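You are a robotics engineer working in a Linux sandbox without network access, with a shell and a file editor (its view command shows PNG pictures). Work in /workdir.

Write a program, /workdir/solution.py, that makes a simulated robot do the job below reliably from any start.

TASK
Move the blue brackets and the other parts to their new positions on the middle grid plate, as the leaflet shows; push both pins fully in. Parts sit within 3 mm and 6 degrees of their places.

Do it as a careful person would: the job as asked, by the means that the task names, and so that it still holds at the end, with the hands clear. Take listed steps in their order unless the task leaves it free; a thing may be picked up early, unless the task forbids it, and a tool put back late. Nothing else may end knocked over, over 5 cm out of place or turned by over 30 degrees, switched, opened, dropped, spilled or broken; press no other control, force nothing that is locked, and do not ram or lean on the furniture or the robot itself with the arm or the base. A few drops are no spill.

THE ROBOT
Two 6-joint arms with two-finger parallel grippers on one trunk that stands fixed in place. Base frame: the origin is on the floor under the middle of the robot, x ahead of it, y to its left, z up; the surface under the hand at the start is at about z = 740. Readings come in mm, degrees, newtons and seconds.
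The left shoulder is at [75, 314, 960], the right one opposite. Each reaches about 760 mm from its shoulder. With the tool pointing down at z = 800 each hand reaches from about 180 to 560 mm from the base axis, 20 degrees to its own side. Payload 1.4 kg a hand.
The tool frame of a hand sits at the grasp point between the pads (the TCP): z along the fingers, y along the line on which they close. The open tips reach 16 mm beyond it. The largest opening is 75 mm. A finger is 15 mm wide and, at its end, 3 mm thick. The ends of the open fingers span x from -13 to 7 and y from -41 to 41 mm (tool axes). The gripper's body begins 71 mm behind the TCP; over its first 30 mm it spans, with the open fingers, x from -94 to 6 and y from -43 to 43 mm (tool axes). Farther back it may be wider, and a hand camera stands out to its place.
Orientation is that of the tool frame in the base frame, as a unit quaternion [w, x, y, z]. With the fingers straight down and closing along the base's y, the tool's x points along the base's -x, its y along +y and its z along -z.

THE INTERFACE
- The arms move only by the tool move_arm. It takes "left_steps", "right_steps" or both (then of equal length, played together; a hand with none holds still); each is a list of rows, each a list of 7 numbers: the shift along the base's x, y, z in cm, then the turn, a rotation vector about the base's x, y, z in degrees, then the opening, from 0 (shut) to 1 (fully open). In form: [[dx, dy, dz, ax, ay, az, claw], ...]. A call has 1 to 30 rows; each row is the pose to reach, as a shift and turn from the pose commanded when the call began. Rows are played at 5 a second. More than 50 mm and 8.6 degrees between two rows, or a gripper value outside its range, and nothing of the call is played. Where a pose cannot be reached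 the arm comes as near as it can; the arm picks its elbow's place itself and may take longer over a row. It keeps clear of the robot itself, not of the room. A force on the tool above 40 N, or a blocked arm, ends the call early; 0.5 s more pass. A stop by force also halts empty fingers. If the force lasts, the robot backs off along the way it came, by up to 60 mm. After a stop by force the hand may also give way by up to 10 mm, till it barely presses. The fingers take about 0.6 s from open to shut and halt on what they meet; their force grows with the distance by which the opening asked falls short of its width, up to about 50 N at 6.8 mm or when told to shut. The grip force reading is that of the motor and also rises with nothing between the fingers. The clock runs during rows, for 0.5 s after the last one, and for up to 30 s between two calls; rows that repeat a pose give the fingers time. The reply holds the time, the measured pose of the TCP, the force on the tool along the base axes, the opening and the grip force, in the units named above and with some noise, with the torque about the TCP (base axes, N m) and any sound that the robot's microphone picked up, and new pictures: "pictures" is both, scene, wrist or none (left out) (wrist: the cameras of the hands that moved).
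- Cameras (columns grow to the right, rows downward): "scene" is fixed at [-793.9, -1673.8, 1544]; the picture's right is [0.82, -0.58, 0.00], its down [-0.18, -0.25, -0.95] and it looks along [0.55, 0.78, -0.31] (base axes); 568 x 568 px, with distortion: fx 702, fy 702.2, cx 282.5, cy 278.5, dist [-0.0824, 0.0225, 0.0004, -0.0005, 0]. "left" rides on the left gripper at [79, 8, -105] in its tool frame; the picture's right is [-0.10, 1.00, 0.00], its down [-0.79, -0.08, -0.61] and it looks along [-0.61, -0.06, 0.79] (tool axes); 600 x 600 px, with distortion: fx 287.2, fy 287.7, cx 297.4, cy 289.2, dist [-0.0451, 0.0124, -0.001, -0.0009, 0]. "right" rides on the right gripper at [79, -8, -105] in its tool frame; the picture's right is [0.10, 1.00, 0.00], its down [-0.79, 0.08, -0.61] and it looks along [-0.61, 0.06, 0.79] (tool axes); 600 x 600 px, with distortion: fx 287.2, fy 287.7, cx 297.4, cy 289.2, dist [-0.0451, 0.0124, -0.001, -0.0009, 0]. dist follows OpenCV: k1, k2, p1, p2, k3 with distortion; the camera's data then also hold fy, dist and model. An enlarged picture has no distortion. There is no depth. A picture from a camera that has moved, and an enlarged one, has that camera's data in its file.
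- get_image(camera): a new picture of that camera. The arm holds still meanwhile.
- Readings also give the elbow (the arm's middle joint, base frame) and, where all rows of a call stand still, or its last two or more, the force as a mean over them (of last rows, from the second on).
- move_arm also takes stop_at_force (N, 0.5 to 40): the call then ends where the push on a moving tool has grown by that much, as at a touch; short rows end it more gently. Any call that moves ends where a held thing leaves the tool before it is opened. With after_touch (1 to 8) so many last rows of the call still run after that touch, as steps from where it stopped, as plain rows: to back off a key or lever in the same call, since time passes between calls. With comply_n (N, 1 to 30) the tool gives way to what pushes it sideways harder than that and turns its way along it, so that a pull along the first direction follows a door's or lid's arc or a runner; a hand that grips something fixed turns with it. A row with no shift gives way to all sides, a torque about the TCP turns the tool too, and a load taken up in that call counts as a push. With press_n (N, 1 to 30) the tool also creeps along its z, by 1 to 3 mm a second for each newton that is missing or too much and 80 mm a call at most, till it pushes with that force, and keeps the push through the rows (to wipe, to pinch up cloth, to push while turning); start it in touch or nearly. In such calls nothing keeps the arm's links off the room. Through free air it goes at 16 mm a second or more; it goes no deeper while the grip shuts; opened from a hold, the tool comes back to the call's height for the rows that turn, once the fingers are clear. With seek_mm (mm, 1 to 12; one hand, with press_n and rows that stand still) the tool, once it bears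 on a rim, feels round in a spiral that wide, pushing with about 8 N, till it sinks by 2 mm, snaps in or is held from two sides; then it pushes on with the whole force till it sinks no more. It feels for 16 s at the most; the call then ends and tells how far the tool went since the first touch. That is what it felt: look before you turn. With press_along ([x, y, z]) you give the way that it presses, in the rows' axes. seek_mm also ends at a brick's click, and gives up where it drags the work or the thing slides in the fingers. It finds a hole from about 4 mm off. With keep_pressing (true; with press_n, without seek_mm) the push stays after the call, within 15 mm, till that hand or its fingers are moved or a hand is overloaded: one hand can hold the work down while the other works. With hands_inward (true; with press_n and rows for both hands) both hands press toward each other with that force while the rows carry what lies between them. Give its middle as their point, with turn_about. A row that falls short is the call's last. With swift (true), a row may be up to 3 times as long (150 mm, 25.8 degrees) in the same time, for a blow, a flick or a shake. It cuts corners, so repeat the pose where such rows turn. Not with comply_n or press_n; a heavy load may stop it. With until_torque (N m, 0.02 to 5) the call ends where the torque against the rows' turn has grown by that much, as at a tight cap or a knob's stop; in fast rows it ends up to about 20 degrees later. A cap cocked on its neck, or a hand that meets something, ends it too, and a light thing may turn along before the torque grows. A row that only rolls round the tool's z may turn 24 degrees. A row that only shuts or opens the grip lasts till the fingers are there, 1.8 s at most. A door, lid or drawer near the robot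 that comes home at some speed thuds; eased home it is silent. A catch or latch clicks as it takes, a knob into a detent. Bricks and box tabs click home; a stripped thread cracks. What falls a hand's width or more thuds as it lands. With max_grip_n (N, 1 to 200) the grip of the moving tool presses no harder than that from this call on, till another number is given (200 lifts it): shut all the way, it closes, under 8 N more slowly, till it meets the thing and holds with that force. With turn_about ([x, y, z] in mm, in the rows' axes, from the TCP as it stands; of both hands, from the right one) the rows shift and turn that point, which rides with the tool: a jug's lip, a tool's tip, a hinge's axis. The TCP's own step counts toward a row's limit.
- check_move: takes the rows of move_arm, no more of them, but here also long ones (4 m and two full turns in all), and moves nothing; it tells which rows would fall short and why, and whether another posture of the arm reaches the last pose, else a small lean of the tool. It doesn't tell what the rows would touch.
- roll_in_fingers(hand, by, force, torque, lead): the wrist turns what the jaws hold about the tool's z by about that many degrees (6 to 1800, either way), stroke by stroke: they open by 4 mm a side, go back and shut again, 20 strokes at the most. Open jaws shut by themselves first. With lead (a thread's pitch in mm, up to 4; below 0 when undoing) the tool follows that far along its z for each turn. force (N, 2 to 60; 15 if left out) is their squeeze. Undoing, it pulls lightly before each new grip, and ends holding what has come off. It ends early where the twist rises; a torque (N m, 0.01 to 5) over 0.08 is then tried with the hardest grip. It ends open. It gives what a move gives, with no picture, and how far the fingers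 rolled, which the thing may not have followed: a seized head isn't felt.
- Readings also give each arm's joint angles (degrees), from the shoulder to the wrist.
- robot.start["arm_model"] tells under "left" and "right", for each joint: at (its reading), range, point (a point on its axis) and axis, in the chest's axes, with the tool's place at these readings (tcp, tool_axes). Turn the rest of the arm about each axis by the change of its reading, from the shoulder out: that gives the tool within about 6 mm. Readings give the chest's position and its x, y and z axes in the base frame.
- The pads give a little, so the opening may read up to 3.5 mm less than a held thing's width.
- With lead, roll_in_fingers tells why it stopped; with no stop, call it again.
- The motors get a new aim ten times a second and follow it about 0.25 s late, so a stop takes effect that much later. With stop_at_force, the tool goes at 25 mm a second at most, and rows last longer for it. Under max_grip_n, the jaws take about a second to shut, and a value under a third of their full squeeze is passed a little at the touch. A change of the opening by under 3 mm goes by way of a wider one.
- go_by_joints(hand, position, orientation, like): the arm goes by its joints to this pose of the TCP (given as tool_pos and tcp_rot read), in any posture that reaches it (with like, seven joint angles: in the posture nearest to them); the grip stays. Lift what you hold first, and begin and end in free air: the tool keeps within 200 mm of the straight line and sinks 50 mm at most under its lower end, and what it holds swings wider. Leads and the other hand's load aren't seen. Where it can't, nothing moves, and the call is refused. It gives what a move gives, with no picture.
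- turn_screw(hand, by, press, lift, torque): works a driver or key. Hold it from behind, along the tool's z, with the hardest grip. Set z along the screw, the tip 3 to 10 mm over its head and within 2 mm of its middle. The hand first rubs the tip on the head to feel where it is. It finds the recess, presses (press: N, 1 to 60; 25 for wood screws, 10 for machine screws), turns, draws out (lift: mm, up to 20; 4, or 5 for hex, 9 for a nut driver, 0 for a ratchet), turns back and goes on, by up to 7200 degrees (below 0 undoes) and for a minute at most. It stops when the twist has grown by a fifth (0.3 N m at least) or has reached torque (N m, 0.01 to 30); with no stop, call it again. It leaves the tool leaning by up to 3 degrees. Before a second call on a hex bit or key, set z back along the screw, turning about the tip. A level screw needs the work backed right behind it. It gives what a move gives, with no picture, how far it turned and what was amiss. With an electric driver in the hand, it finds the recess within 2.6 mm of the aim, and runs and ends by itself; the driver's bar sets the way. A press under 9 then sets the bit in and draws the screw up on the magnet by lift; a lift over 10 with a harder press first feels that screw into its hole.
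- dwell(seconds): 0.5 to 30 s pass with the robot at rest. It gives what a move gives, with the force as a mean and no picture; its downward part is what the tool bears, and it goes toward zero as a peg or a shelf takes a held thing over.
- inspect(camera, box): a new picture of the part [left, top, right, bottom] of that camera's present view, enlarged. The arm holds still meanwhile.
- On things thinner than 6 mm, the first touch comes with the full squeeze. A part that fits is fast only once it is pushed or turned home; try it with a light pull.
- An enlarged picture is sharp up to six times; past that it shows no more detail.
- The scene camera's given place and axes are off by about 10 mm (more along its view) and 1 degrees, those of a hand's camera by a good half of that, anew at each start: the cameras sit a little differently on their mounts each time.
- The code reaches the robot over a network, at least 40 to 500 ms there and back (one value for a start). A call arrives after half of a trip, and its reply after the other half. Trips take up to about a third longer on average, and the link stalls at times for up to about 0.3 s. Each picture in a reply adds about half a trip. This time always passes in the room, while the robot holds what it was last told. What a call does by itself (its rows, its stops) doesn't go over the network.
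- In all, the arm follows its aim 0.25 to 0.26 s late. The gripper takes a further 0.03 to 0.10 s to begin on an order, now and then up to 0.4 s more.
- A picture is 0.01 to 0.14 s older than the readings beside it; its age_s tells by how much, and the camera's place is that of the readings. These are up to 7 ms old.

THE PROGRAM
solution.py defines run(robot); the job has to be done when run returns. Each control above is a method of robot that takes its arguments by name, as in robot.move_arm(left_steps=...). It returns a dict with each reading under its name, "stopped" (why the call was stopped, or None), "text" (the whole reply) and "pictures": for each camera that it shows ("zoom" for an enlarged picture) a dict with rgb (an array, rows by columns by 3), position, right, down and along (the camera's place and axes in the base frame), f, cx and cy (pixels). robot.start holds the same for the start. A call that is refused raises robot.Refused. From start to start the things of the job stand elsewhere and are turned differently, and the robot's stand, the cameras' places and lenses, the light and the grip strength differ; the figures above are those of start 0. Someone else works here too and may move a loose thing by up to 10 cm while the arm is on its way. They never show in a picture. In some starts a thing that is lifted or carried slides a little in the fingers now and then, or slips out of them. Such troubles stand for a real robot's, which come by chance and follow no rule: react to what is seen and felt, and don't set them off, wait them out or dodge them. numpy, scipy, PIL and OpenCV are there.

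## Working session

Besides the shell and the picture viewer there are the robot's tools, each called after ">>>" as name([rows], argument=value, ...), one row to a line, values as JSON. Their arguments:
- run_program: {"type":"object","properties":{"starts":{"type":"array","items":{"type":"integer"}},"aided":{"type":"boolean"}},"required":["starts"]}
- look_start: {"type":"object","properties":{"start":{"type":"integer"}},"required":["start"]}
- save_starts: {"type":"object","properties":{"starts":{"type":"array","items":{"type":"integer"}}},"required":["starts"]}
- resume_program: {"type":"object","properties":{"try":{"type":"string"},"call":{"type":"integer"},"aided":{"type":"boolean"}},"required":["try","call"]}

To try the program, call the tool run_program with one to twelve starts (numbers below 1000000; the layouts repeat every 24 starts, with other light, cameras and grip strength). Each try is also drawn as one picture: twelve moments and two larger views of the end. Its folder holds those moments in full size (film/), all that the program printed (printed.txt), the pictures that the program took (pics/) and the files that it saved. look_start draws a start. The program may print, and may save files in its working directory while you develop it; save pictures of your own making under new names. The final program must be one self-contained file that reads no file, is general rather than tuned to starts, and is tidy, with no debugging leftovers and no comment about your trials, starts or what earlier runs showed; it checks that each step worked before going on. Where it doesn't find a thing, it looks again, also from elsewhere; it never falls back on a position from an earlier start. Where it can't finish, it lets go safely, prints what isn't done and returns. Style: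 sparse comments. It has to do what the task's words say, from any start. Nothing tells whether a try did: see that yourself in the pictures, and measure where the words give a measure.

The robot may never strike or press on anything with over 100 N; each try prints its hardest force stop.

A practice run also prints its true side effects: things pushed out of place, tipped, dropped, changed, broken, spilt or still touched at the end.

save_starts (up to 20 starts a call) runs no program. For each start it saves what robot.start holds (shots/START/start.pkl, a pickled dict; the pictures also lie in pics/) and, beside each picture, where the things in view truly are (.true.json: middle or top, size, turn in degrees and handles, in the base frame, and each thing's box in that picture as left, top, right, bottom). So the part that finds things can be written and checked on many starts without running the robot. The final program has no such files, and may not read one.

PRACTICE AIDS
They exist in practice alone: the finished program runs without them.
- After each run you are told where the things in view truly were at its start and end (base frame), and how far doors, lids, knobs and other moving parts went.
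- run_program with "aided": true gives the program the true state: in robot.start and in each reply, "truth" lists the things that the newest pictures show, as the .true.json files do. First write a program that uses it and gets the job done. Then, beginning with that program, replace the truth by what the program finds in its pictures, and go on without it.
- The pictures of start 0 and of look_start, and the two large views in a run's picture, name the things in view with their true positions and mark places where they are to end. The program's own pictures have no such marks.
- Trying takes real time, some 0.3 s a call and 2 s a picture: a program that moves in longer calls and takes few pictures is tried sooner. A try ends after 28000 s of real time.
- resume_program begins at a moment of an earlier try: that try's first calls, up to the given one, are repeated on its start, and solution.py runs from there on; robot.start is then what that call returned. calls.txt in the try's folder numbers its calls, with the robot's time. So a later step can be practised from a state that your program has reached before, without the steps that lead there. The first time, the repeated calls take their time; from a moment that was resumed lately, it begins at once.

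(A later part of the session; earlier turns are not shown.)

```bash
cd /workdir && cat src/k_hands.py
```

```text
# ---------------------------------------------------------------- handling

class Hands(Bench):
    """Picking, handing over and placing."""

    def refit(self, view, part, cov, pivot):
        return Fit(view, [part], [view.hand, *self.things(part, self.rests.get(part.name))], pivot, cov, 3)

    def see_held(self, arm, reply):
        """Measures how the part lies in the fingers."""
        self.check_hold(arm)
        view, part, pad = self.look(arm, reply), arm.held, apply(arm.T, PAD)
        axes = np.kron(np.eye(2), arm.T[:3, :3])
        fit = self.refit(view, part, axes @ arm.grip_cov @ axes.T + spread([0.4, 0.3, 0.4, 0.4, 0.6, 0.3], arm.T), pad)
        if fit.support < 0.85:
            wide = self.refit(view, part, spread([6, 1, 6, 5, 10, 2], arm.T), pad)
            fit = wide if wide.support > fit.support + 0.08 else fit
        log('   held', part.name, fit.count, round(fit.support, 2), (fit.nudge.reshape(2, 3) @ arm.T[:3, :3]).ravel(), 'w', arm.width, 'F', arm.force)  #dev
        if fit.support > 0.4:
            part.put(fit.move @ part.T)
            arm.grip, arm.grip_cov = inv(arm.T) @ part.T, axes.T @ fit.cov @ axes
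        shot(self, view)  #dev

    def shut_on(self, arm, part, grasp):
        """Shuts the fingers; the pads centre the part and lay it flat between them."""
        arm.play([arm.aim] * 5, opening=0)
        log('   shut', gap(arm.T, part.T @ grasp.taking), arm.force, arm.width, 'for', grasp.width)  #dev
        if not max(grasp.width - 7, 1.5) < arm.width < (grasp.width or WIDEST) + 9:
            arm.play([arm.aim] * 3, opening=grasp.opening)
            raise Trouble(f"the fingers didn't get hold of the {part.name}")
        off = gap(inv(arm.T) @ part.T @ grasp.taking @ pose(PAD), pose(PAD)) * (1, 0, 1, 0, 1, 0)
        arm.held, arm.held_width = part, min(grasp.width, arm.width + 3)
        arm.grip = nudge(pose(PAD), off) @ pose(-PAD) @ inv(grasp.holding)
        arm.grip_cov = spread([1.3, 0.6, 1.3, 1.2, 2, 0.8])

    def reach(self, arm, tool):
        for k in range(3):
            miss = norm(gap(tool, arm.T)[:3])
            if miss < 1.2:
                return
            if k > 0 and miss > 6:
                raise Trouble("something is in the way of the fingers")
            arm.correct(tool, step=5)

    def pick(self, arm, part, grasp, out):
        way = approach(part.T @ grasp.taking)
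        view = self.look(arm, self.travel(arm, nudge(part.T @ grasp.taking, 26 * way), grasp.opening))
        doubt = spread([0.5] * 6 if part.seated else [2.5, 2.5, 1, 1, 1, 2])
        T, _, fit = refine(view, part, doubt, self.things(part, self.rests.get(part.name)))
        log('   there', fit.count, round(fit.support, 2), gap(T, part.T))  #dev
        shot(self, view)  #dev
        if fit.count > 20 and fit.support < 0.6:
            raise Trouble(f"the {part.name} is no longer where it was")
        if not part.seated:
            part.put(T)
        tool = part.T @ grasp.taking
        arm.correct(nudge(tool, 10 * way))
        self.reach(arm, tool)
        log('   at grasp', gap(arm.T, tool), arm.force)  #dev
        self.shut_on(arm, part, grasp)
        part.put(part.T)
        for lift in (22, 12, 12, 12):
            self.see_held(arm, arm.shift(lift * out, step=4, picture=True))
            if clearance(apply(part.T, part.kind.points), self.things(part)) > 4:
                break

    def hand_over(self, giver, meeting):
        part, taker, grasp = giver.held, meeting.taker, meeting.grasp._replace(taking=meeting.grasp.holding)
        self.see_held(giver, self.travel(giver, meeting.tool))
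        hand = self.rests["giver"] = Thing("hand", hand_model(round(giver.width), True), giver.T, 2.0)
        try:
            reply = self.travel(taker, part.T @ grasp.taking @ pose(-80 * UP), grasp.opening)
            for back, doubt in ((50, 6), (25, 3), (10, 2), (0, 1.5)):
                giver.take(reply)
                self.check_hold(giver)
                view = self.look(taker, reply)
                fit = self.refit(view, part, spread([doubt] * 3 + [doubt / 2] * 3), apply(part.T, part.kind.centre))
                log('   offered', fit.count, round(fit.support, 2), fit.nudge, taker.force, giver.force)  #dev
                if fit.support > 0.5:
                    part.T, hand.T = fit.move @ part.T, fit.move @ hand.T
                shot(self, view)  #dev
                reply = taker.correct(part.T @ grasp.taking @ pose(-back * UP), step=4, picture=back > 0)
            self.reach(taker, part.T @ grasp.taking)
            self.shut_on(taker, part, grasp)
            giver.play([giver.aim] * 3, opening=min(giver.width + 14, WIDEST))
            giver.held = None
            giver.shift(-60 * giver.T[:3, 2], step=6)
            giver.shift((0, 70 * giver.side, 0))
        finally:
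            del self.rests["giver"]
            if giver.held:
                taker.shift(-80 * taker.T[:3, 2], step=6)
        giver.play(plan_travel(giver, giver.home, [*self.things(), Thing("hand", hand_model(WIDEST, True), taker.T)]))
        self.see_held(taker, None)

    def let_go(self, arm, opening):
        arm.play([arm.aim] * 3, opening=opening)
        arm.held = None
        arm.shift(30 * approach(arm.T), step=6)

    def place(self, arm, goal, opening):
        """Lines the held part up before its seat and feeds it in, looking after each step."""
        part, kind = arm.held, arm.held.kind
        out, clear = kind.way_out(goal), kind.lead + 3

        def tool_at(distance):
            return nudge(goal, out * distance) @ inv(arm.grip)

        def go(distance, pressing=(0, 0, 0)):
            reply = arm.correct(tool_at(distance), pressing, step=3, picture=True)
            self.see_held(arm, reply)
            miss = apply(part.T, kind.mates) - apply(goal, kind.mates)
            log('   off', gap(part.T, goal), reply["stopped"], 'lag', gap(arm.aim, arm.read)[:3])  #dev
            return np.inf if reply["stopped"] else norm(np.cross(miss, out)).max(), (miss @ out).max()

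        self.see_held(arm, self.travel(arm, tool_at(clear + 11)))
        for _ in range(4):
            depth = clear
            for _ in range(4):
                aside, height = go(clear)
                if aside < 2 and height < clear + 4 or aside == np.inf:
                    break
            for k, deeper in enumerate(kind.feed):
                if aside > 6 or height - depth > 11 or height < kind.down and aside < kind.play:
                    break
                depth = deeper
                aside, height = go(depth, out * (k > 0))
            if height < kind.down + 2.5 and aside < kind.play + 0.6:
                break
            log('   again', aside, height)  #dev
            arm.shift(out * (clear + 1 - depth + 8 * (aside > 6)), step=4)
        else:
            raise Trouble(f"the {part.name} won't go into its seat")
        if height - depth > 5:
            arm.shift(out * (height - depth - 3))
        self.let_go(arm, opening)
        part.put(nudge(goal, out * max(height, 0)) if kind is PIN else goal)

    def push_home(self, pin, goal):
        """Pushes the pin in, and again while a close picture shows a gap under its head."""
        for _ in range(3):
            self.press(pin, goal)
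            if gap(goal, self.confirm(pin, goal))[:3] @ goal[:3, 0] < 0.2:
                return

    def press(self, pin, goal):
        """Presses on the pin's head with the shut fingertips till it stops."""
        axis = goal[:3, 0]
        out = max((goal[:3, 3] - pin.T[:3, 3]) @ axis, 4)
        turn = tool_turn(np.degrees(np.arctan2(axis[1], axis[0])), 38)
        home = pose(apply(goal, (-16, 0, 0)) - 5 * UP - apply(turn, (-8.2, 0, 16))) @ turn
        arm = max(self.arms, key=lambda arm: min(arm.chain.slack(arm.chain.solve(home)), 12)
                  - norm(gap(arm.aim, home)[:3]) / 100)
        self.look(arm, self.travel(arm, nudge(home, 16 * UP - (out + 22) * axis), 0))
        for beyond in (-out - 16, -out - 5, 7, 15):
            self.look(arm, arm.correct(nudge(home, beyond * axis), axis * (beyond > 7), step=3, picture=True))
            log('   pushed', gap(arm.T, home), 'lag', gap(arm.aim, arm.read)[:3], arm.force)  #dev
            if gap(arm.aim, arm.read)[:3] @ axis > 12:
                break
        arm.shift(-32 * axis, step=5)
        pin.put(goal)

    def lay_down(self, arm):
        """Lays the held part on one of the freest spots of the table before the plates."""
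        part, others = arm.held, self.things(arm.held)
        points = np.vstack([hand_points(WIDEST), apply(arm.grip, part.kind.corners)])
        options = []
        for x, y, yaw in itertools.product((290, 340), range(-200, 201, 50), (-40, 0, 40)):
            tool = pose((x, y, 0)) @ tool_turn(yaw, 10)
            tool[2, 3] = TABLE + 1.5 - apply(tool, points)[:, 2].min()
            room = min(thing.depth(apply(tool, points), 40).min() for thing in others)
            options.append((min(room, 2 * arm.chain.slack(arm.chain.solve(tool))) + 5 * self.rng.random(), tool))
        tool = max(options, key=lambda option: option[0])[1]
        self.look(arm, self.travel(arm, nudge(tool, 25 * UP)))
        arm.correct(tool, step=3)
        part.put(arm.T @ arm.grip)
        self.let_go(arm, min(arm.width + 18, WIDEST))
        self.lose(part)

    def confirm(self, part, seat):
        """Checks in a close picture that the part sits in that seat; returns the pose that is seen."""
        centre = apply(seat, part.kind.centre)
        sliding = {LINK: [2, 0.7, 0.5, 0.5, 0.3, 0.5], PIN: [2, 0.4, 0.4, 0, 0.5, 0.5]}
        doubt = spread(sliding.get(part.kind, [0.7] * 6), seat)
        for arm, view in self.tour(self.viewpoints(part, centre, 2)):
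            view = self.close_up(arm, view, part, centre)
            T, _, fit = refine(view, part.at(seat), doubt, self.things(part, self.rests.get(part.name)), 4)
            log('   confirm', part.name, fit.count, round(fit.support, 2), gap(T, seat))  #dev
            keep('confirm', self, part, seat, [view])  #dev
            shot(self, view)  #dev
            if fit.support > SURE and part.kind.apart(T, seat) < part.kind.snug:
                self.settle_in(part, seat)
                return T
        raise Trouble(f"the {part.name} doesn't seem to sit in its place")
```

```bash
cd /workdir && cat src/j_bench.py src/m_job.py
```

```text
# ---------------------------------------------------------------- the bench: what is where

SIGHTLINES = (12, 250), (28, 250), (44, 250), (44, 340), (57, 300), (57, 400)
Verdict = namedtuple("Verdict", "score support T")


def holes_of(plate):
    return [piece for piece in plate.model if isinstance(piece, Ring)]


def seats_on(plate, kind):
    """The poses in which a part of this kind has its pegs in the plate's holes."""
    holes = [ring.centre for ring in holes_of(plate)]
    if kind is PILLAR:
        return [plate.T @ pose(hole) for hole in holes]
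    return [plate.T @ pose((a + b) / 2, (0, 0, 90 * (a[0] == b[0]))) for a, b in itertools.combinations(holes, 2)
            if kind in (RISER, BRACKET) and norm(a - b) == PITCH]


class Bench:
    """The scene as far as it is known, and the looking that keeps it so."""

    def __init__(self, robot):
        self.robot, self.rng = robot, np.random.default_rng(0)
        self.arms = [Arm(robot, hand) for hand in ("left", "right")]
        self.plates, self.parts, self.rests, self.goals = [], [], {}, []

    def things(self, *without):
        return [t for t in (*self.plates, *self.parts, *self.rests.values()) if t not in without]

    def lose(self, part):
        self.parts = [other for other in self.parts if other is not part]

    def check_hold(self, arm):
        if arm.held and arm.width < max(arm.held_width - 7, 1.5):
            part, arm.held, part.fell = arm.held, None, True
            self.lose(part)
            raise Trouble(f"the {part.name} slipped out of the fingers")

    def travel(self, arm, goal, opening=None, picture=True):
        for other in self.arms:
            if other is not arm and not other.held and norm(gap(other.T, other.home)[:3]) > 60:
                other.play(plan_travel(other, other.home, self.things()))
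        arm.opening = arm.opening if opening is None else opening
        for _ in range(3):
            poses = plan_travel(arm, goal, self.things(arm.held))
            reply = arm.play(poses + poses[-1:], picture=picture)
            if arm.held:
                arm.held.put(arm.T @ arm.grip)
                self.check_hold(arm)
            if reply["stopped"]:
                arm.shift(15 * UP)
            elif norm(gap(poses[-1], arm.read)[:3]) > 25:
                arm.unbend()
            else:
                arm.lag = 0.35 * gap(arm.aim, arm.read)
                return reply
        raise Trouble("the arm is blocked on its way")

    def calibrate(self, arm, view):
        """Finds the camera's place on its hand from the open fingers."""
        view.T = arm.mount
        fit = Fit(view, [Thing("fingers", finger_edges(arm.width), np.eye(4))], [], view.eye, arm.mount_cov, 3)
        log('cal', arm.hand, round(fit.support, 2), fit.nudge)  #dev
        if fit.support > 0.7:
            arm.mount, arm.mount_cov = inv(fit.move) @ arm.mount, 1.5 * fit.cov

    def look(self, arm, reply=None):
        """A picture, placed by the plates and the seated parts in it."""
        view = View(reply["pictures"][arm.hand]) if reply and arm.hand in reply["pictures"] else arm.snap()

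        def follow():
            view.T, view.hand = arm.T @ arm.mount, Thing("hand", hand_model(round(arm.width)), arm.T, 2.0)
            if arm.held:
                arm.held.put(arm.T @ arm.grip)

        follow()
        marks = self.plates + [part for part in self.parts if part.seated]
        for wider in (1, 12):
            fit = Fit(view, marks, [view.hand, *self.things(*marks)], arm.T[:3, 3], arm.doubt * wider, 7)
            if fit.count < 40 or fit.support > 0.65:
                break
        log('   look', arm.hand, fit.count, round(fit.support, 2), wider, gap(inv(fit.move) @ arm.T, arm.T))  #dev
        if fit.count >= 40 and fit.support > 0.55:
            arm.cov[21:, 21:] *= wider
            arm.learn(inv(fit.move) @ arm.T, np.linalg.inv(fit.info + np.linalg.inv(arm.doubt)))
            follow()
        view.cov = moved_pivot(arm.doubt, view.eye - arm.T[:3, 3]) + spread([0.2] * 3 + [0.03] * 3)
        view.white = arm.white = table_colour(view, [view.hand]) if arm.white is None else arm.white
        return view

    def tour(self, stops):
        """Yields the arm and its picture for each of the stops that it can get to."""
        for arm, tool in stops:
            try:
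                yield arm, self.look(arm, self.travel(arm, tool, WIDEST))
            except Trouble as trouble:
                print(f"Leaving out one view, since {trouble}.")

    def close_up(self, arm, view, part, centre):
        """An enlarged picture of the part's surroundings in the view that the arm has now."""
        size = min(view.rgb.shape[:2])
        half = min(max(view.f[0] * (part.kind.radius + 30) / norm(centre - view.eye), 70), size / 2)
        u, v = np.clip(view.project(centre), half, size - half)
        frame = [int(k) for k in (u - half, v - half, u + half, v + half)]
        zoom = View(self.robot.inspect(camera=arm.hand, box=frame)["pictures"]["zoom"])
        zoom.T, zoom.cov, zoom.hand, zoom.white = view.T @ inv(view.read) @ zoom.read, view.cov, view.hand, view.white
        return zoom

    def viewpoints(self, part, centre, count):
        """Arms and tool poses that show a spot from well differing sides."""
        options = []
        around = centre + box(*[(-5, 5)] * 2, [4])
        for arm, yaw, (slant, distance) in itertools.product(self.arms, range(-100, 101, 20), SIGHTLINES):
            ray = tool_turn(yaw, slant)[:3, 2]
            eye, tool = centre - distance * ray, tool_turn(yaw, slant - 18)
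            tool[:3, 3] = eye - apply(tool, arm.mount[:3, 3])
            slack = arm.chain.slack(arm.chain.solve(tool))
            if slack > 2 and not TRUNK.hides(eye, around, 8).any():
                hidden = np.any([thing.hides(eye, around, 0) for thing in self.things(part)], 0).mean()
                cost = (hidden + np.exp(-slack / 5) + abs(yaw) / 400 + abs(slant - 30) / 150 + distance / 250
                        + norm(tool[:3, 3] - arm.aim[:3, 3]) / 1500)
                options.append((cost, arm, tool, ray))
        chosen = []
        while options and len(chosen) < count:
            chosen.append(min(options, key=lambda option: option[0] + sum(
                2 * np.exp(-norm(option[3] - ray) / 0.4) + 0.3 * (option[1] is not arm) for _, arm, _, ray in chosen)))
        return [(arm, tool) for _, arm, tool, _ in chosen]

    def overviews(self):
        """Arms and tool poses from which the whole table is seen, in rounds from differing places."""
        for x, z, lean, turn in ((430, 1000, 15, 0), (340, 1000, 3, 0), (470, 980, 22, 25), (460, 1000, 5, -25)):
            yield [(arm, pose((x, arm.side * y, z)) @ tool_turn(-arm.side * turn, lean))
                   for arm, row in ((self.arms[1], (60, 310)), (self.arms[0], (130, 380))) for y in row]

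    def find_plate(self, views, size, colour):
        """Adds a plate with so many holes, if one of the views shows it."""
        model = plate_model(*size)
        corners = model[0].points[model[0].points[:, 2] > (-1 if colour == "grey" else -21)]
        turns = Rotation.from_rotvec(np.arange(-90, 90, 2)[:, None] * UP, degrees=True).as_matrix()
        found = []
        for view in views:
            hidden = widen(silhouette(view, [view.hand, *self.plates]), 4)
            for patch in patches(cv2.erode(np.uint8(coloured(view, colour) & ~hidden), None) > 0, 2500):
                rim = rim_of(view, widen(patch, 1), hidden)
                cost, places = misfit([rim], corners, turns, slack=4)
                T = as_poses(turns, places)[cost.argmin()]
                if abs(T[2, 3] - PLATE_TOP) < 60:
                    T[:3, 3] = view.on_level(view.project(T[:3, 3]), PLATE_TOP)[0]
                    found.append((cost.min() + 2 * (1 - rim.free.mean()), T, view))
        for cost, T, view in sorted(found, key=lambda option: option[0])[:3]:
            plate = Thing(colour, model, T)
            T, _, fit = refine(view, plate, spread([9, 9, 0, 0, 0, 3]), self.plates, 5)
            log('plate', colour, round(cost, 2), plate.T[:3, 3], T[:3, 3], fit.count, round(fit.support, 2))  #dev
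            if fit.support > 0.6 and fit.count > 120:
                plate.T = refine_in(views, plate.at(T), spread([3, 3, 0, 0, 0, 1]), self.plates, 5)[0]
                self.plates.append(plate)
                return

    def showing(self, view, part):
        """The patches that may be the part, and where it would be hidden."""
        scale = view.f[0] / norm(view.on_level([(view.rgb.shape[1] / 2, view.rgb.shape[0] / 3)], TABLE)[0] - view.eye)
        known = widen(silhouette(view, [other for other in self.parts if other is not part]), 1 + 1.5 * scale)
        hidden = widen(silhouette(view, [view.hand]), 2 + 3 * scale) | known
        own = coloured(view, part.colour)
        mask, tops = coloured(view, "plain") if part.colour in PLAIN else own, np.zeros_like(own)
        for plate in self.plates if part.colour in PLAIN else ():
            corners = box(*plate.solids[0].points[:, :2].max(0)[:, None] * (-1, 1), [0])
            spots = [*(ring.centre for ring in holes_of(plate)), *(corners - 9 * np.sign(corners))]
            top = silhouette(view, [Thing("top", [Solid(np.vstack([corners, corners - UP]) * 0.975)], plate.T)])
            hidden |= widen(silhouette(view, [plate]), 1 + 2 * scale) & ~top
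            hidden |= silhouette(view, [Thing("hole", [HOLE], plate.T @ pose(spot)) for spot in spots])
            if {part.colour, plate.name} == {"grey", "black"}:
                mask &= own | ~top
            else:
                tops |= top
        # On a plate a plain part may have the plate's own tone, so there its edges stand for it.
        edges = widen((view.edge_distance.min(0) == 0) & tops & ~hidden & ~widen(~mask | known, 1 + 3 * scale), 1)
        solid = cv2.morphologyEx(np.uint8(mask & ~hidden & ~tops), cv2.MORPH_OPEN, np.ones((2 + int(scale),) * 2))
        mask = edges | (solid > 0)
        glue = widen(mask, 1 + 2 * scale) | widen(edges, 9 * scale)
        return [patch for patch in patches(mask, 60 * scale ** 2, glue) if own[patch].mean() > 0.25], hidden

    def seats(self, kind):
        return ([T for plate in self.plates for T in seats_on(plate, kind)]
                + [goal.T for goal in self.goals if goal.kind is kind])

    def settle_in(self, part, T):
        """Notes where a part is, with what it must be resting on."""
        seat = min(self.seats(part.kind), key=lambda seat: norm(apply(seat - T, part.kind.centre)))
        near = part.kind.apart(T, seat) < part.kind.snug
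        part.put(seat if near else T, near)
        self.lose(part)
        self.parts.append(part)
        self.rests.pop(part.name, None)
        if part.kind is PIN and 0.2 < T[2, 0] < 0.4 and T[2, 3] < TABLE + 28:
            yaw = np.degrees(np.arctan2(T[1, 0], T[0, 0]))
            self.rests[part.name] = Thing("cradle", cradle_model(), pose((*T[:2, 3], TABLE), (0, 0, yaw)), 1.0)

    def find_seated(self, part, views):
        """Looks for the part in the holes of the plates."""
        seats = np.array(self.seats(part.kind))
        options = []
        for view in views:
            found, hidden = self.showing(view, part)
            for rim in (rim_of(view, patch, hidden) for patch in found):
                cost = misfit([rim], part.kind.body, seats[:, :3, :3], seats[:, :3, 3], 3)[0]
                options.append((cost.min() + 2 * (1 - rim.free.mean()), seats[cost.argmin()], view))
        for cost, seat, view in sorted(options, key=lambda option: option[0])[:3]:
            fit = refine(view, part.at(seat), spread([0.7] * 6), self.things(part), 2)[2]
            log('seated', part.name, round(cost, 2), seat[:3, 3], fit.count, round(fit.support, 2))  #dev
            if cost < 0.8 and fit.support > 0.6:
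                self.settle_in(part, seat)
                return True
        return False

    def flat_poses(self, part, views):
        """The two likeliest poses in which the views show the part lying flat on a plate."""
        hidden, found = [self.showing(view, part)[1] for view in views], []
        options = [option for plate in self.plates for option in lying_flat(views, hidden, part.kind, plate)]
        for _, T in sorted(options, key=lambda option: -option[0]):
            if (len(found) < 2 and all(part.kind.apart(T, other) > 20 for other in found)
                    and clearance(apply(T, part.kind.points), self.things(part)) > -4):
                log('   flat', round(float(_), 2), apply(T, part.kind.centre), T[:3, 0], T[:3, 2])  #dev
                found.append(T)
        return found

    def sightings(self, part, views, tried):
        """Rough poses at which the views may show the part, likeliest first."""
        def doubt(option):
            centre = apply(option[1], part.kind.centre)
            on_plate = any(plate.depth(np.array([[*centre[:2], TABLE + 10]]))[0] < 0 for plate in self.plates)
            return (option[0] + 0.4 * (on_plate and part.colour in PLAIN and part.T is None)
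                    + 0.4 * sum(norm(centre - apply(T, part.kind.centre)) < 20 for T in tried))

        options = list(zip((0.3, 0.6), self.flat_poses(part, views)))
        for view in views:
            found, hidden = self.showing(view, part)
            for patch in found:
                rim, uv = rim_of(view, patch, hidden), cv2.findNonZero(np.uint8(patch))[:, 0]
                spots = view.on_level(uv[::len(uv) // 50 + 1], PLATE_TOP)
                middle = spots.mean(0)
                size = norm(spots - middle).max() / part.kind.radius
                if 0.15 < size < 2 and (WORKSPACE[0] < middle[:2]).all() and (middle[:2] < WORKSPACE[1]).all():
                    cost, T = guesses([rim], part.kind, 1)[0]
                    height = apply(T, part.kind.corners)[:, 2].min() - TABLE
                    drop, ray = height - np.clip(height, 0, 24), unit(apply(T, part.kind.centre) - view.eye)
                    options.append((cost + (1 - rim.free.mean()) + (drop / 50) ** 2, nudge(T, -drop * ray / ray[2])))
        options = sorted((option for option in options if option[0] < 1.5), key=doubt)
        log('sightings', part.name, [(round(float(doubt(o)), 2), o[1][:3, 3]) for o in options[:4]])  #dev
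        return [T for _, T in options[:3]]

    def study(self, part, rough):
        """Looks at a sighting from three sides; says whether it is the part, and notes its pose."""
        centre = apply(rough, part.kind.centre)
        views = [self.close_up(arm, view, part, centre) for arm, view in self.tour(self.viewpoints(part, centre, 3))]
        keep('study', self, part, rough, views)  #dev
        T = self.pose_from(views, part, rough)
        if T is not None:
            self.settle_in(part, T)
            shot(self, views[0])  #dev
        return T is not None

    def fillings(self, views, part, rough):
        """Poses in which the part fills its patches of colour near the rough pose."""
        options, shown = [], [self.showing(view, part) for view in views]
        for margin, count in ((10, 1), (3, 8)):
            rims = []
            for view, (found, hidden) in zip(views, shown):
                expected = widen(silhouette(view, [part.at(rough)]), margin * view.f[0] / norm(rough[:3, 3] - view.eye))
                inside = [(patch & expected).sum() for patch in found]
                if any(inside):
                    own = [patch for patch, n in zip(found, inside)
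                           if n == max(inside) or n > 0.8 * patch.sum() and count > 1]
                    rims.append(rim_of(view, np.any(own, 0), hidden))
            if rims:
                options = guesses(rims, part.kind, count)
                rough = options[0][1]
        return [T for _, T in options]

    def pose_from(self, views, part, rough):
        """The pose that the edges in the views bear out best, if one does; the search widens while none does."""
        others, centre = self.things(part, self.rests.get(part.name)), pose(part.kind.centre)
        close, wide = [2.5, 2.5, 2.5, 4, 4, 4], [part.kind.radius / 7, 5, 5, 10, 3, 3]

        def judge(T, sigmas):
            T, hits, count = refine_in(views, part.at(T), spread(sigmas, T), others, 5)
            sunk = max(-clearance(apply(T, part.kind.body), self.plates) - 2, 0)
            if sunk > 6 or any(twin.kind is part.kind and part.kind.apart(T, twin.T) < 12 for twin in self.parts):
                hits = 0
            log('   guess', T[:3, 3], T[:3, 2], round(hits - count * (0.45 + 0.03 * sunk)), round(hits / count, 2), count)  #dev
            return Verdict(hits - count * (0.45 + 0.03 * sunk), hits / count, T)

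        def ranked(verdicts):
            return sorted(verdicts, key=lambda verdict: -verdict.score)

        seeds = ranked(judge(T, close) for T in self.fillings(views, part, rough))
        verdicts = ranked([*seeds, judge(rough, close), *(judge(T, close) for T in self.flat_poses(part, views)), *(
            judge(nudge(goal.T, short * part.kind.way_out(goal.T)), wide)
            for goal in self.goals for short in range(0, part.kind.lead - 6, 7)
            if goal.kind is part.kind and norm(gap(goal.T, rough)[:2]) < part.kind.radius + 20)])
        for seed in seeds[:3]:
            if verdicts[0].support < 0.9:
                rolled = [seed.T @ centre @ pose(turn=(roll, 0, 0)) @ inv(centre) for roll in range(0, 180, 30)]
                verdicts = ranked(verdicts + [judge(T, wide) for T in rolled])
        return verdicts[0].T if verdicts[0].support > 0.8 and verdicts[0].score > 40 else None

    def find(self, part, views=()):
        """Looks for a part in the given views, round its last place, then all over the table."""
        self.lose(part)
        rounds, tried = list(self.overviews()), []
        if views:
            rounds.append(rounds.pop(0))
        if part.T is not None:
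            if not part.fell and self.study(part, part.T):
                return
            spot = np.r_[apply(part.T, part.kind.centre)[:2], TABLE + 70]
            rounds.insert(0, self.viewpoints(part, spot, 2))
        for stops in [(), *rounds]:
            views = [view for _, view in self.tour(stops)] or views
            keep('views', self, part, None, views)  #dev
            if part.kind in (RISER, BRACKET, PILLAR) and part.T is None and self.find_seated(part, views):
                return
            for rough in self.sightings(part, views, tried):
                if self.study(part, rough):
                    return
                tried.append(rough)
        raise Stuck(f"the {part.name} is nowhere to be seen")

    def survey(self):
        """Finds the three plates; returns the views that were taken."""
        for arm in self.arms:
            self.calibrate(arm, View(self.robot.start["pictures"][arm.hand]))
        views = []
        for stops in self.overviews():
            for arm, tool in stops:
                reply = self.travel(arm, tool, WIDEST)
                self.calibrate(arm, View(reply["pictures"][arm.hand]))
                if not self.plates:
                    self.find_plate([self.look(arm, reply)], (4, 6), "grey")
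                if self.plates:
                    views.append(self.look(arm, reply))
            for _ in range(3 - len(self.plates)):
                self.find_plate(views, (4, 3), "black")
            if len(self.plates) == 3:
                return views
        raise Stuck("the three grid plates aren't to be seen")


# ---------------------------------------------------------------- the job

Goal = namedtuple("Goal", "name kind colour T")
# The leaflet's steps in order: x, y, height and turn on the middle plate, seen from its front.
LEAFLET = [
    ("yellow riser", RISER, "yellow", (25, -50, 0), 90),
    ("red riser", RISER, "red", (25, 100, 0), 90),
    ("first bracket", BRACKET, "blue", (25, -50, 20), 90),
    ("second bracket", BRACKET, "blue", (25, 100, 20), 90),
    ("link", LINK, "grey", (25, 25, 29), 90),
    ("first pin", PIN, "plain", (11, -50, 42), 0),
    ("second pin", PIN, "plain", (11, 100, 42), 0),
    ("third bracket", BRACKET, "blue", (-50, -125, 0), 0),
    ("first pillar", PILLAR, "yellow", (-75, 75, 0), 0),
    ("second pillar", PILLAR, "yellow", (-75, -25, 0), 0),
    ("strip", STRIP, "black", (-75, 25, 18.2), 90),
]


class Job(Hands):
    def __init__(self, robot):
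        super().__init__(robot)
        self.kit = [Part(name, kind, colour) for name, kind, colour, _, _ in LEAFLET]
        self.failed = []

    def fills(self, part, goal):
        return (part in self.parts and part.seated and (part.kind, part.colour) == (goal.kind, goal.colour)
                and part.kind.apart(part.T, goal.T) < 1)

    def filled(self, goal):
        return any(self.fills(part, goal) for part in self.kit)

    def placed(self, part):
        return any(self.fills(part, goal) for goal in self.goals)

    def planner(self, part, goal):
        middle, others = self.plates[0], self.things(part, self.rests.get("giver"))
        stations = seats_on(middle, part.kind)
        if part.kind is LINK:
            stations = [middle.T @ pose((-50, y, 0), (0, 0, 90)) for y in (-40, 0)]
        stations = [T for T in stations if part.kind.apart(T, part.T) > 5 and all(
            other.depth(apply(T, part.kind.points)).min() > 5 for other in self.parts if other is not part)]
        stations.sort(key=lambda T: norm(T[:3, 3] - MEETING))
        return Planner(self.arms, part.kind, goal.T, stations[:10], others, self.failed)

    def choose(self, goal):
        """Of the parts that suit a goal and aren't in place yet, the one that is easiest to bring."""
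        spare = [part for part in self.kit
                 if (part.kind, part.colour) == (goal.kind, goal.colour) and not self.placed(part)]
        if len(spare) == 1:
            return spare[0]
        return min(spare, key=lambda part: self.planner(part, goal).take(part.T, part.kind.grasps, 6, 0)[0]
                   + norm(part.T[:3, 3] - goal.T[:3, 3]) / 500)

    def carry(self, part, goal, out):
        """Draws the part out that way and takes it to its goal, or to a place from which it can be taken there."""
        planner = self.planner(part, goal)
        step = planner.first_step(part.T) or planner.any_grasp(part.T) or planner.rough_pinch(part.T)
        if step is None:
            raise Stuck(f"the {part.name} lies where the fingers can't take it")
        arm, grasp, part.T = step
        log(part.name, '->', goal.name, arm.hand, describe(grasp, part.T, planner.onward(arm, grasp, 28, 2)[1]), 'call', len(self.robot.calls))  #dev
        self.failed, leeway = [*self.failed, (arm, grasp)], 9 if part.seated else 4

        def next_stop(detours):
            if arm.width < grasp.width + leeway:
                return planner.onward(arm, grasp._replace(holding=inv(arm.grip)), 28, detours, EASE)[1]

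        self.pick(arm, part, grasp, out)
        target = next_stop(2)
        if isinstance(target, Meeting):
            log('   now', describe(grasp, part.T, target))  #dev
            self.hand_over(arm, target)
            arm, grasp = target.taker, target.grasp
            target = next_stop(1)
        if target is None:
            log('   laying down')  #dev
            return self.lay_down(arm)
        self.place(arm, target, grasp.opening)
        self.failed = []
        if part.kind is PIN:
            self.push_home(part, goal.T)
        elif part.kind is not LINK or LINK.apart(target, goal.T) < 1:
            self.confirm(part, target)

    def fill(self, goal, part):
        head, tip = apply(inv(goal.T) @ part.T, [(0, 0, 0), (35, 0, 0)])
        entered = part.kind is PIN and norm(tip[1:]) < 4 and tip[0] > 0
        if entered and -19 < head[0] < 3:
            self.push_home(part, goal.T)
        else:
            self.carry(part, goal, -part.T[:3, 0] if entered else UP)

    def free_hands(self):
        for arm in self.arms:
            if arm.held:
                try:
                    self.lay_down(arm)
                except Trouble as trouble:
                    print(f"{trouble}.")
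                    if arm.held:
                        self.let_go(arm, WIDEST)
            if arm.T[2, 3] < MEETING[2] - 10:
                arm.shift(min(MEETING[2] - arm.T[2, 3], 60) * approach(arm.T), step=6)

    def complete(self, goal):
        """Works at one step of the leaflet; says whether it is done."""
        if skip(self, goal): return True  #dev
        part = None
        for _ in range(ATTEMPTS):
            try:
                for lost in [other for other in self.kit if other not in self.parts]:
                    self.find(lost)
                if not self.filled(goal):
                    part = part or self.choose(goal)
                    self.fill(goal, part)
                if self.filled(goal):
                    return True
            except (Trouble, self.robot.Refused) as trouble:
                print(f"Looking again, since {trouble}.")
                log('TROUBLE', trouble, len(self.robot.calls))  #dev
                self.free_hands()
                self.lose(part)
        return False

    def review(self, closely):
        """Looks over what has been placed, where the strip vouches for the pillars that it hides."""
        stops = [] if closely else self.viewpoints(None, apply(self.plates[0].T, (-25, 15, 30)), 2)
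        views = [view for _, view in self.tour(stops)]
        for part in filter(self.placed, reversed(self.kit)):
            if part.kind is PILLAR and self.filled(self.goals[-1]):
                continue
            fits = [refine(view, part, spread([0.7] * 6), self.things(part), 2)[2] for view in views]
            log('review', part.name, [(fit.count, round(float(fit.support), 2)) for fit in fits])  #dev
            if not any(fit.support > SURE for fit in fits):
                try:
                    self.confirm(part, part.T)
                except Trouble as trouble:
                    print(f"Looking again, since {trouble}.")
                    self.lose(part)
        for view in views[:1]: shot(self, view)  #dev

    def work(self):
        views = self.survey()
        self.goals = [Goal(name, kind, colour, self.plates[0].T @ pose(place, (0, 0, turn)))
                      for name, kind, colour, place, turn in LEAFLET]
        for part in sorted(self.kit, key=lambda part: (part.colour in PLAIN, -part.kind.radius)):
            self.find(part, views)
        for _ in range(ROUNDS):
            finished = all(self.complete(goal) for goal in self.goals)
            if OPT['only']: return  #dev
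            self.review(closely=not finished)
            if all(map(self.filled, self.goals)):
                return

    def withdraw(self):
        self.free_hands()
        for arm in self.arms:
            arm.play(plan_travel(arm, arm.home, self.things()), opening=WIDEST)


def run(robot):
    job = Job(robot)
    for stage in (job.work, job.withdraw):
        try:
            stage()
        except Exception as reason:
            print(f"Stopped: {reason}.")
            log(traceback.format_exc())  #dev
    undone = [goal.name for goal in job.goals if not job.filled(goal)] if job.goals else ["the whole job"]
    print(f"Not done: {', '.join(undone)}." if undone else "All parts are in place and both pins are home.")
```

```bash
cd /workdir && cat src/h_plan.py src/i_find.py
```

```text
# ---------------------------------------------------------------- planning

class Trouble(Exception):
    """A step didn't work; the part is looked for and the step is tried again."""


class Stuck(Exception):
    """The job cannot go on."""


class Part(Thing):
    """A part of the job. seated says that it sits in holes, so that its pose is exact."""

    def __init__(self, name, kind, colour):
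        super().__init__(name, kind.model, None)
        self.kind, self.colour, self.seated, self.fell = kind, colour, False, False

    def put(self, T, seated=False):
        self.T, self.seated, self.fell, self.grow = T, seated, False, 0.0 if seated else 1.0


def clearance(points, obstacles, margins=0.0):
    """The least distance of the points from the table and the obstacles, beyond their margins."""
    lo, hi, depths = points.min(0), points.max(0), [points[:, 2] - TABLE]
    for thing in (TRUNK, *obstacles):
        if norm(thing.T[:3, 3] - thing.T[:3, 3].clip(lo, hi)) < thing.radius + 15:
            depths.append(thing.depth(points))
    return (np.min(depths, 0) - margins).min()


def approach(tool):
    """The steepest way to and from this tool pose that stays between the pads."""
    return unit(UP - tool[2, 1] * tool[:3, 1] - 0.8 * abs(tool[2, 1]) * tool[:3, 2])


def stance_cost(arm, tool, opening, away, obstacles, ease):
    """How awkward it is to work at this tool pose and to leave it by the shift away; ease narrows the margins."""
    points = hand_points(opening)
    there = apply(tool, points)
    if there[:, 2].min() < TABLE - ease or arm.chain.slack(arm.chain.solve(tool)) < -8:
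        return np.inf
    room = ease + clearance(there, obstacles, np.where(points[:, 2] > -3, -1, 2))
    if room < 1:
        return np.inf
    read = arm.reading_for(tool, 1)
    slack = ease + min(arm.chain.slack(arm.chain.solve(T)) for T in (read, nudge(read, away)))
    if slack < 0 or ease + clearance(np.vstack([there + 0.4 * away, there + away]), obstacles) < 0.5:
        return np.inf
    return 3 * np.exp(-slack / 4) + 3 * np.exp(-(room - 1) / 1.5) + tool[2, 1] ** 2


def best_stance(arm, kind, T, grasp, obstacles, seat, ease):
    """The cheapest of the part's equal poses for this grasp, with its cost; seat if it is put there."""
    G = grasp.holding if seat else grasp.taking
    options = [(T @ turn, T @ turn @ G) for turn in kind.turns]
    options = sorted((pair for pair in options if pair[1][2, 2] < -0.2),
                     key=lambda pair: pair[1][2, 1] ** 2 - min(arm.chain.slack(arm.chain.solve(pair[1])), 25) / 50)
    best = np.inf, None
    for option, tool in options[:4]:
        away = (kind.lead + 10) * kind.way_out(T) if seat else 24 * approach(tool)
        cost = stance_cost(arm, tool, grasp.opening, away, obstacles, ease)
        # A camera that is level with the plate can't see its holes.
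        cost += seat * max(PLATE_TOP + 25 - apply(tool, arm.mount[:3, 3])[2], 0) / 3
        if cost >= best[0]:
            continue
        if seat:
            free = clearance(apply(tool, hand_points(grasp.width)), obstacles) > 1.5 - ease
        else:
            free = not any(kind.meets(inv(option) @ nudge(tool, k * away), grasp.opening) for k in (0, 0.5))
        best = (cost, option) if free else best
    return best


def hands_apart(first, second, rel):
    """Whether two hands with these openings keep clear, the second being at rel from the first."""
    return all(Thing("hand", hand_model(a, True), T).depth(hand_points(b), 5).min() > 4
               for a, b, T in ((first, second, inv(rel)), (second, first, rel)))


@lru_cache(None)
def offering_poses(arm):
    """Tool poses between the arms at which this arm has room to spare in all joints."""
    turns = itertools.product(range(0, 360, 20), range(-30, 91, 15), range(-75, 76, 15))
    poses = [pose(MEETING) @ tool_turn(*turn) for turn in turns]
    return np.array([T for T in poses if arm.chain.slack(arm.chain.solve(T)) > 12])


Meeting = namedtuple("Meeting", "taker grasp tool")


class Planner:
    """Chooses hands and grasps for a move, by way of a parking place or a hand-over if need be."""

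    def __init__(self, arms, kind, goal, stations, obstacles, failed):
        self.arms, self.kind, self.obstacles, self.failed = arms, kind, obstacles, failed
        self.stations, self.known, self.targets = stations, {}, [(0.0, goal)]
        if kind is PIN:
            # A pin may be let go short of home, as it is pushed in afterwards.
            self.targets.append((1.0, nudge(goal, 12 * kind.way_out(goal))))

    def stance(self, arm, T, grasp, seat, ease=0.0):
        key = arm.hand, T.tobytes(), (grasp.holding if seat else grasp.taking).tobytes(), grasp.opening, seat, ease
            self.known[key] = best_stance(arm, self.kind, T, grasp, self.obstacles, seat, ease)

    def lifting(self, arm, T, grasp, ease=0.0):
        """The cost and the pose of a pick; grasps like those that have failed cost more."""
        cost, at = self.stance(arm, T, grasp, False, ease)
        if at is not None:
            cost += 1.5 * sum(hand is arm and norm(gap(old.taking, grasp.taking)) < 20 for hand, old in self.failed)
        return cost + grasp.cost, at

    def first_step(self, T):
        """The arm, the grasp and the pose by which to pick the part up, or None."""
        return (self.take(T, self.kind.grasps, PARKING + 1.5, 0)[1] or self.take(T, self.kind.grasps, 13, 1)[1]
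                or self.take(T, self.kind.all_grasps, 28, 2)[1])

    def any_grasp(self, T):
        """The easiest way to lift the part, wherever it can be taken from there."""
        best = np.inf, None
        for grasp, arm in itertools.product(self.kind.all_grasps, self.arms):
            if grasp.cost < best[0]:
                cost, at = self.lifting(arm, T, grasp, EASE)
                best = (cost, (arm, grasp, at)) if cost < best[0] else best
        return best[1]

    def rough_pinch(self, T):
        """A pinch of no set width, any way round, that only serves to lift the part out of a tight spot."""
        centre, best = apply(T, self.kind.centre), (np.inf, None)
        turns = itertools.product(range(0, 360, 10), (0, 15, 30), (0, -12, 12))
        for arm, turn, rise in itertools.product(self.arms, turns, (0, 3)):
            tool = tool_turn(*turn)
            tool[:3, 3] = centre + rise * UP - apply(tool, PAD)
            G, opening = inv(T) @ tool, round(2 * np.abs(apply(inv(tool) @ T, self.kind.corners)[:, 1]).max()) + 10
            cost = stance_cost(arm, tool, opening, 24 * UP, self.obstacles, EASE) + rise / 2 + abs(turn[2]) / 6
            if cost < best[0] and opening <= WIDEST and not self.kind.meets(G, opening):
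                best = cost, (arm, Grasp(cost, 0, opening, G, G), T)
        return best[1]

    def take(self, T, grasps, limit, detours):
        best = limit, None
        for grasp, arm in itertools.product(grasps, self.arms):
            if grasp.cost < best[0]:
                cost, at = self.lifting(arm, T, grasp)
                if cost < best[0]:
                    rest, step = self.onward(arm, grasp, best[0] - cost, detours)
                    if step is not None:
                        best = cost + rest, (arm, grasp, at)
        return best

    def cheaper(self, best, rest, arm, seat, grasp, ease):
        """The cost and the pose of putting the part in that seat, if that beats best."""
        if rest >= best[0]:
            return best
        cost, at = self.stance(arm, seat, grasp, True, ease)
        return (rest + cost, at) if rest + cost < best[0] else best

    def onward(self, arm, grasp, limit, detours, ease=0.0):
        """The cost and the next step with the part in hand: a pose to put it at, a meeting, or None."""
        sight = unit(apply(grasp.holding, arm.mount[:3, 3]) - self.kind.centre)
        edge_on = self.kind is STRIP and abs(sight[2]) < 0.33 - ease / 30
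        by_shank = self.kind is PIN and grasp.width < PIN.width
        best = limit, None
        for rest, target in () if edge_on or by_shank else self.targets:
            best = self.cheaper(best, rest, arm, target, grasp, ease)
        for rest, station in self.parking if detours > 0 and PARKING < best[0] else ():
            best = self.cheaper(best, rest, arm, station, grasp, ease)
        for rest, taker, second in self.receiving if detours > 1 and HANDOVER < best[0] else ():
            if rest < best[0] - 1 and taker is not arm:
                tool = self.meet(arm, grasp, taker, second)
                if tool is not None:
                    return rest, Meeting(taker, second, tool)
        return best

    @cached_property
    def parking(self):
        routes = [(self.take(station, self.kind.grasps, 6, 0), station) for station in self.stations]
        return sorted(((PARKING + cost, station) for (cost, step), station in routes if step), key=lambda r: r[0])

    @cached_property
    def receiving(self):
        """Grasps in which a hand can take the part over and get it to its goal, cheapest first."""
        options = []
        for grasp, arm in itertools.product(self.kind.all_grasps, self.arms):
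            if grasp.cost < 3 and np.allclose(grasp.taking, grasp.holding) and sum(arm is o[1] for o in options) < 120:
                rest, step = self.onward(arm, grasp, 7, 1)
                if step is not None:
                    options += [(HANDOVER + grasp.cost + rest, arm, grasp._replace(holding=turn @ grasp.holding))
                                for turn in self.kind.turns[::len(self.kind.turns) // 12 or 1]]
        return sorted(options, key=lambda option: option[0])

    def meet(self, giver, first, taker, second):
        """Where the giver holds the part out so that the taker can come at it, or None."""
        rel = inv(first.holding) @ second.holding
        if rel[2, 2] > 0.5 or not all(
                hands_apart(first.width, second.opening, rel @ pose(-back * UP))
                and hands_apart(first.opening, second.width, pose(back * UP) @ rel) for back in (0, 15)):
            return None
        A = offering_poses(giver)
        B = A @ rel
        wrists = [T[:, :3, :3] @ arm.chain.wrist + T[:, :3, 3] for arm, T in ((giver, A), (taker, B))]
        apart = (wrists[0] - wrists[1])[:, 1] * giver.side
        for k in np.argsort(-apart + 120 * np.maximum(A[:, 2, 2], B[:, 2, 2])):
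            if apart[k] > 150 and B[k, 2, 2] < 0.1 and all(
                    arm.chain.slack(arm.chain.solve(T @ pose(-back * UP))) > 9
                    and clearance(apply(T, hand_points(WIDEST)), self.obstacles) > 12
                    for arm, T, back in ((taker, B[k], 0), (taker, B[k], 80), (giver, A[k], 60))):
                return A[k]
        return None


def joint_path(chain, knots):
    """Poses along straight runs in joint space that start and end gently."""
    poses = []
    for a, b in zip(knots, knots[1:]):
        probe = [chain.forward(a + (b - a) * t)[0] for t in np.linspace(0, 1, 7)]
        steps = np.array([gap(B, A) for A, B in zip(probe, probe[1:])])
        size = 6 * max(norm(steps[:, :3]).max() / 42, norm(steps[:, 3:]).max() / 7.5)
        if size > 0.02:
            t = np.linspace(0, np.pi, int(np.ceil(size * np.pi / 2)) + 2)[1:]
            poses += [chain.forward(a + (b - a) * s)[0] for s in (1 - np.cos(t)) / 2]
    return poses


def plan_travel(arm, goal, obstacles):
    """Commanded poses that take the tool to goal, over the obstacles."""
    chain, first, last = arm.chain, arm.aim, arm.reading_for(goal)
    if chain.slack(chain.solve(last)) < -6:
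        raise Trouble(f"the {arm.hand} hand can't reach there")
    points = hand_points(round(arm.width if arm.held else arm.opening))
    if arm.held:
        points = np.vstack([points, apply(arm.grip, arm.held.kind.points)])

    def joints(T, z=None):
        q = chain.solve(T) if z is None else chain.solve(nudge(T, UP * max(z - T[2, 3], 0)), LEAST_BEND + 6)
        return chain.within(q, 1 if z is None else 5)

    def room(T):
        return clearance(apply(nudge(T, arm.error(chain.solve(T))), points), obstacles)

    ends = [(T[:3, 3], room(T)) for T in (first, last)]
    tried = []
    for level in (None, *np.arange(20, 181, 25) + min(first[2, 3], last[2, 3])):
        via = [] if level is None else [joints(first, level), joints(last, level)]
        poses = joint_path(chain, [joints(first), *via, joints(last)]) or [last]
        spare = min(room(T) - min(14, *(r - 1.5 + 0.2 * norm(T[:3, 3] - p) for p, r in ends)) for T in poses)
        if spare >= 0:
            return poses
        tried.append((spare, poses))
    spare, poses = max(tried, key=lambda result: result[0])
    if spare < -12:
        raise Trouble(f"there is no free way for the {arm.hand} hand")
    return poses


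# ---------------------------------------------------------------- finding things by colour and silhouette

PLAIN = ("plain", "grey", "black")
TABLE_TINT = np.array([1.17, 1.0, 0.756])
Rim = namedtuple("Rim", "normals offsets free")
Rim.__doc__ = "Planes through a lens that touch a patch of colour; free where nothing hides its edge."


def widen(mask, pixels):
    size = 2 * int(pixels) + 1
    return cv2.dilate(np.uint8(mask), cv2.getStructuringElement(cv2.MORPH_ELLIPSE, (size, size))) > 0


def silhouette(view, things):
    mask = np.zeros(view.rgb.shape[:2], np.uint8)
    for P in (apply(thing.T, solid.points) for thing in things for solid in thing.solids):
        if ((P - view.eye) @ view.T[:3, 2]).min() > 5:
            cv2.fillConvexPoly(mask, cv2.convexHull(np.int32(np.round(view.project(P)))), 1)
    return mask > 0


def table_colour(view, things):
    """The colour of the bare table, against which all others are told."""
    P = box(np.arange(300, 700, 12), np.arange(-520, 521, 12), [TABLE])
    uv = view.project(P)
    uv = uv[view.inside(uv) & ((P - view.eye) @ view.T[:3, 2] > 0)]
    colours = view.sample(uv[None])[0][~silhouette(view, things)[tuple(uv.astype(int).T[::-1])]]
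    warmth = (colours[:, 0] + 3) / (colours[:, 2] + 3)
    return np.median(colours[warmth > 0.85 * np.percentile(warmth, 80)], axis=0)


def coloured(view, colour):
    r, g, b = np.moveaxis(view.smooth / view.white * TABLE_TINT, -1, 0)
    blue = (b - g > 0.2) & (b > 1.5 * g)
    plain = (b > 0.76 * r) & ~blue
    return {"blue": blue, "red": r - 1.17 * g > 0.25, "yellow": 0.756 * g - b > 0.08,
            "plain": plain, "grey": plain & (g > 0.55), "black": plain & (g < 0.55)}[colour]


def patches(mask, least, glue=False):
    """The patches of at least that many pixels that are connected by mask or glue, largest first."""
    count, labels = cv2.connectedComponents(np.uint8(mask | glue))
    sizes = np.bincount(labels[mask], minlength=count)
    return [mask & (labels == k) for k in np.argsort(-sizes)[:12] if sizes[k] >= least]


def rim_of(view, patch, hidden):
    uv = cv2.convexHull(cv2.findNonZero(np.uint8(patch)))[:, 0]
    rays = view.rays(uv)
    axis = unit(rays.mean(0))
    u = unit(np.cross(axis, view.T[:3, 1]))
    out = arc(1) @ np.array([u, np.cross(axis, u)])
    reach = rays @ out.T / (rays @ axis)[:, None]
    normals = unit(out - (reach.max(0) + 0.5 / view.f[0])[:, None] * axis)
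    free = ~widen(hidden, 3)[uv[:, 1], uv[:, 0]] & view.inside(uv)
    return Rim(normals, normals @ view.eye, free[reach.argmax(0)])


def misfit(rims, corners, R, at=None, slack=2.0):
    """How badly the corners, turned by each R, fill the rims, at their best places or at given ones."""
    N, offsets, free = (np.concatenate(rows) for rows in zip(*rims, Rim([-0.15 * UP], [-0.15 * (TABLE + 14)], [True])))
    want = offsets - (np.float32(N @ R) @ np.float32(corners.T)).max(2)
    weight, places = np.tile(0.02 + free, (len(R), 1)), at
    for _ in range(4 if at is None else 1):
        if at is None:
            A = N.T * weight[:, None]
            places = np.linalg.solve(A @ N, A @ want[..., None])[..., 0]
        miss = (want - places @ N.T) / slack
        counts = free | (miss > 0)
        weight = (counts + 0.002) / (1 + miss ** 2)
    return np.log1p((miss * counts) ** 2).mean(1), places


def as_poses(R, places):
    T = np.tile(np.eye(4), (len(R), 1, 1))
    T[:, :3, :3], T[:, :3, 3] = R, places
    return T


def guesses(rims, kind, count):
    """Distinct poses of a part that best fill the rims, each with its misfit."""
    rng = np.random.default_rng(0)
    R = Rotation.from_quat(rng.standard_normal((2500, 4))).as_matrix()
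    same = np.array(kind.turns)[:, :3, :3]
    for jitter in (9, 5, 2.5, 1.2, 0):
        cost, places = misfit(rims, kind.body, R)
        best = []
        for k in np.argsort(cost)[:600]:
            if len(best) < (count if jitter == 0 else 2 * count + 8) and (
                    not best or np.einsum("nij,sij->ns", R[best], R[k] @ same).max() < 2.8):
                best.append(k)
        if jitter:
            turns = jitter * rng.standard_normal((30, 3)) * (np.arange(30) > 0)[:, None]
            R = (Rotation.from_rotvec(turns, degrees=True).as_matrix()[:, None] @ R[best]).reshape(-1, 3, 3)
    return list(zip(cost[best], as_poses(R[best], places[best])))


def edge_evidence(views, hidden, P):
    """For eight level directions, how well edges that run that way fall on the points P in the views."""
    evidence, seen_by = np.zeros((8, *P.shape[:2]), np.float32), 1
    for view, blind in zip(views, hidden):
        uv = view.project(P)
        u, v = np.moveaxis((uv + 0.5).astype(int).clip(0, min(blind.shape) - 1), -1, 0)
        seen, pixel = view.inside(uv) & ~blind[v, u], norm(P - view.eye) / view.f[0]
        steps = np.stack([view.project(P + e) - uv for e in np.eye(3)[:2]], -1)
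        for k, way in enumerate(arc(1, 16)[:8]):
            run = steps @ way
            bins = np.round(np.arctan2(run[..., 0], -run[..., 1]) * 8 / np.pi).astype(int) % 8
            evidence[k] += seen * (1 / (1 + (view.edge_distance[bins, v, u] * pixel / 2.5) ** 2) - 0.3)
        seen_by = seen_by + seen
    return evidence / np.float32(seen_by)


def lying_flat(views, hidden, kind, plate):
    """Scored poses at which a part that lies flat on the plate has its outline on edges."""
    corners, options, rim = apply(plate.T, plate.solids[0].points), [], int(kind.radius / 2) + 1
    xs, ys, _ = (np.arange(a - 2 * rim, b + 2 * rim, 2.0) for a, b in zip(corners.min(0), corners.max(0)))
    for turn, height in kind.flats:
        evidence = edge_evidence(views, hidden, box(xs, ys, [plate.T[2, 3] + height]).reshape(len(xs), len(ys), 3))
        for yaw in np.arange(0, 360 if kind is PIN else 180, 200 / kind.radius):
            T = pose(turn=(0, 0, yaw)) @ pose(turn=turn) @ pose(-kind.centre)
            T[2, 3] += plate.T[2, 3] - apply(T, kind.corners)[:, 2].min()
            P, N, _ = map(np.vstack, zip(*(piece.outline(apply(inv(T), 1e4 * UP), 5) for piece in kind.model)))
            N, cells = N @ T[:3, :3].T, np.round(apply(T, P)[:, :2] / 2).astype(int) + rim
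            bins = np.round(np.arctan2(N[:, 0], -N[:, 1]) * 8 / np.pi).astype(int) % 8
            score = np.mean([evidence[k, i:i + len(xs) - 2 * rim, j:j + len(ys) - 2 * rim]
                             for k, (i, j) in zip(bins, cells)], 0)
            for i, j in np.argwhere((score > 0.08) & (score == cv2.dilate(score, np.ones((15, 15))))):
                options.append((score[i, j], nudge(T, (xs[i + rim], ys[j + rim], 0))))
    return options


def moved_pivot(cov, shift):
    """A pose's covariance about a pivot that lies that much farther on."""
    A = np.eye(6)
    A[:3, 3:] = np.radians(np.cross(np.eye(3), shift)).T
    return A @ cov @ A.T


def refine(view, thing, cov, others, step=3):
    """Fits a thing whose pose has that covariance; returns its new pose and covariance, and the fit."""
    pivot = apply(thing.T, thing.solids[0].centre)
    both = cov + moved_pivot(view.cov, pivot - view.eye)
    fit = Fit(view, [thing], [view.hand, *others], pivot, both, step)
    gain = cov @ np.linalg.inv(both)
    move = nudge(pose(pivot), gain @ fit.nudge) @ pose(-pivot)
    return move @ thing.T, cov - gain @ (both - fit.cov) @ gain.T, fit


def refine_in(views, thing, cov, others, step=3):
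    """Fits a thing in several views; returns its pose, and the points that lie on edges and in sight."""
    for widened in (cov, cov / 4):
        fits, left = [], widened
        for view in views:
            T, narrowed, fit = refine(view, thing, left, others, step)
            fits.append(fit)
            if fit.support > 0.3:
                thing, left = thing.at(T), 1.5 * narrowed
    return thing.T, sum(fit.support * fit.count for fit in fits), max(sum(fit.count for fit in fits), 1)
```

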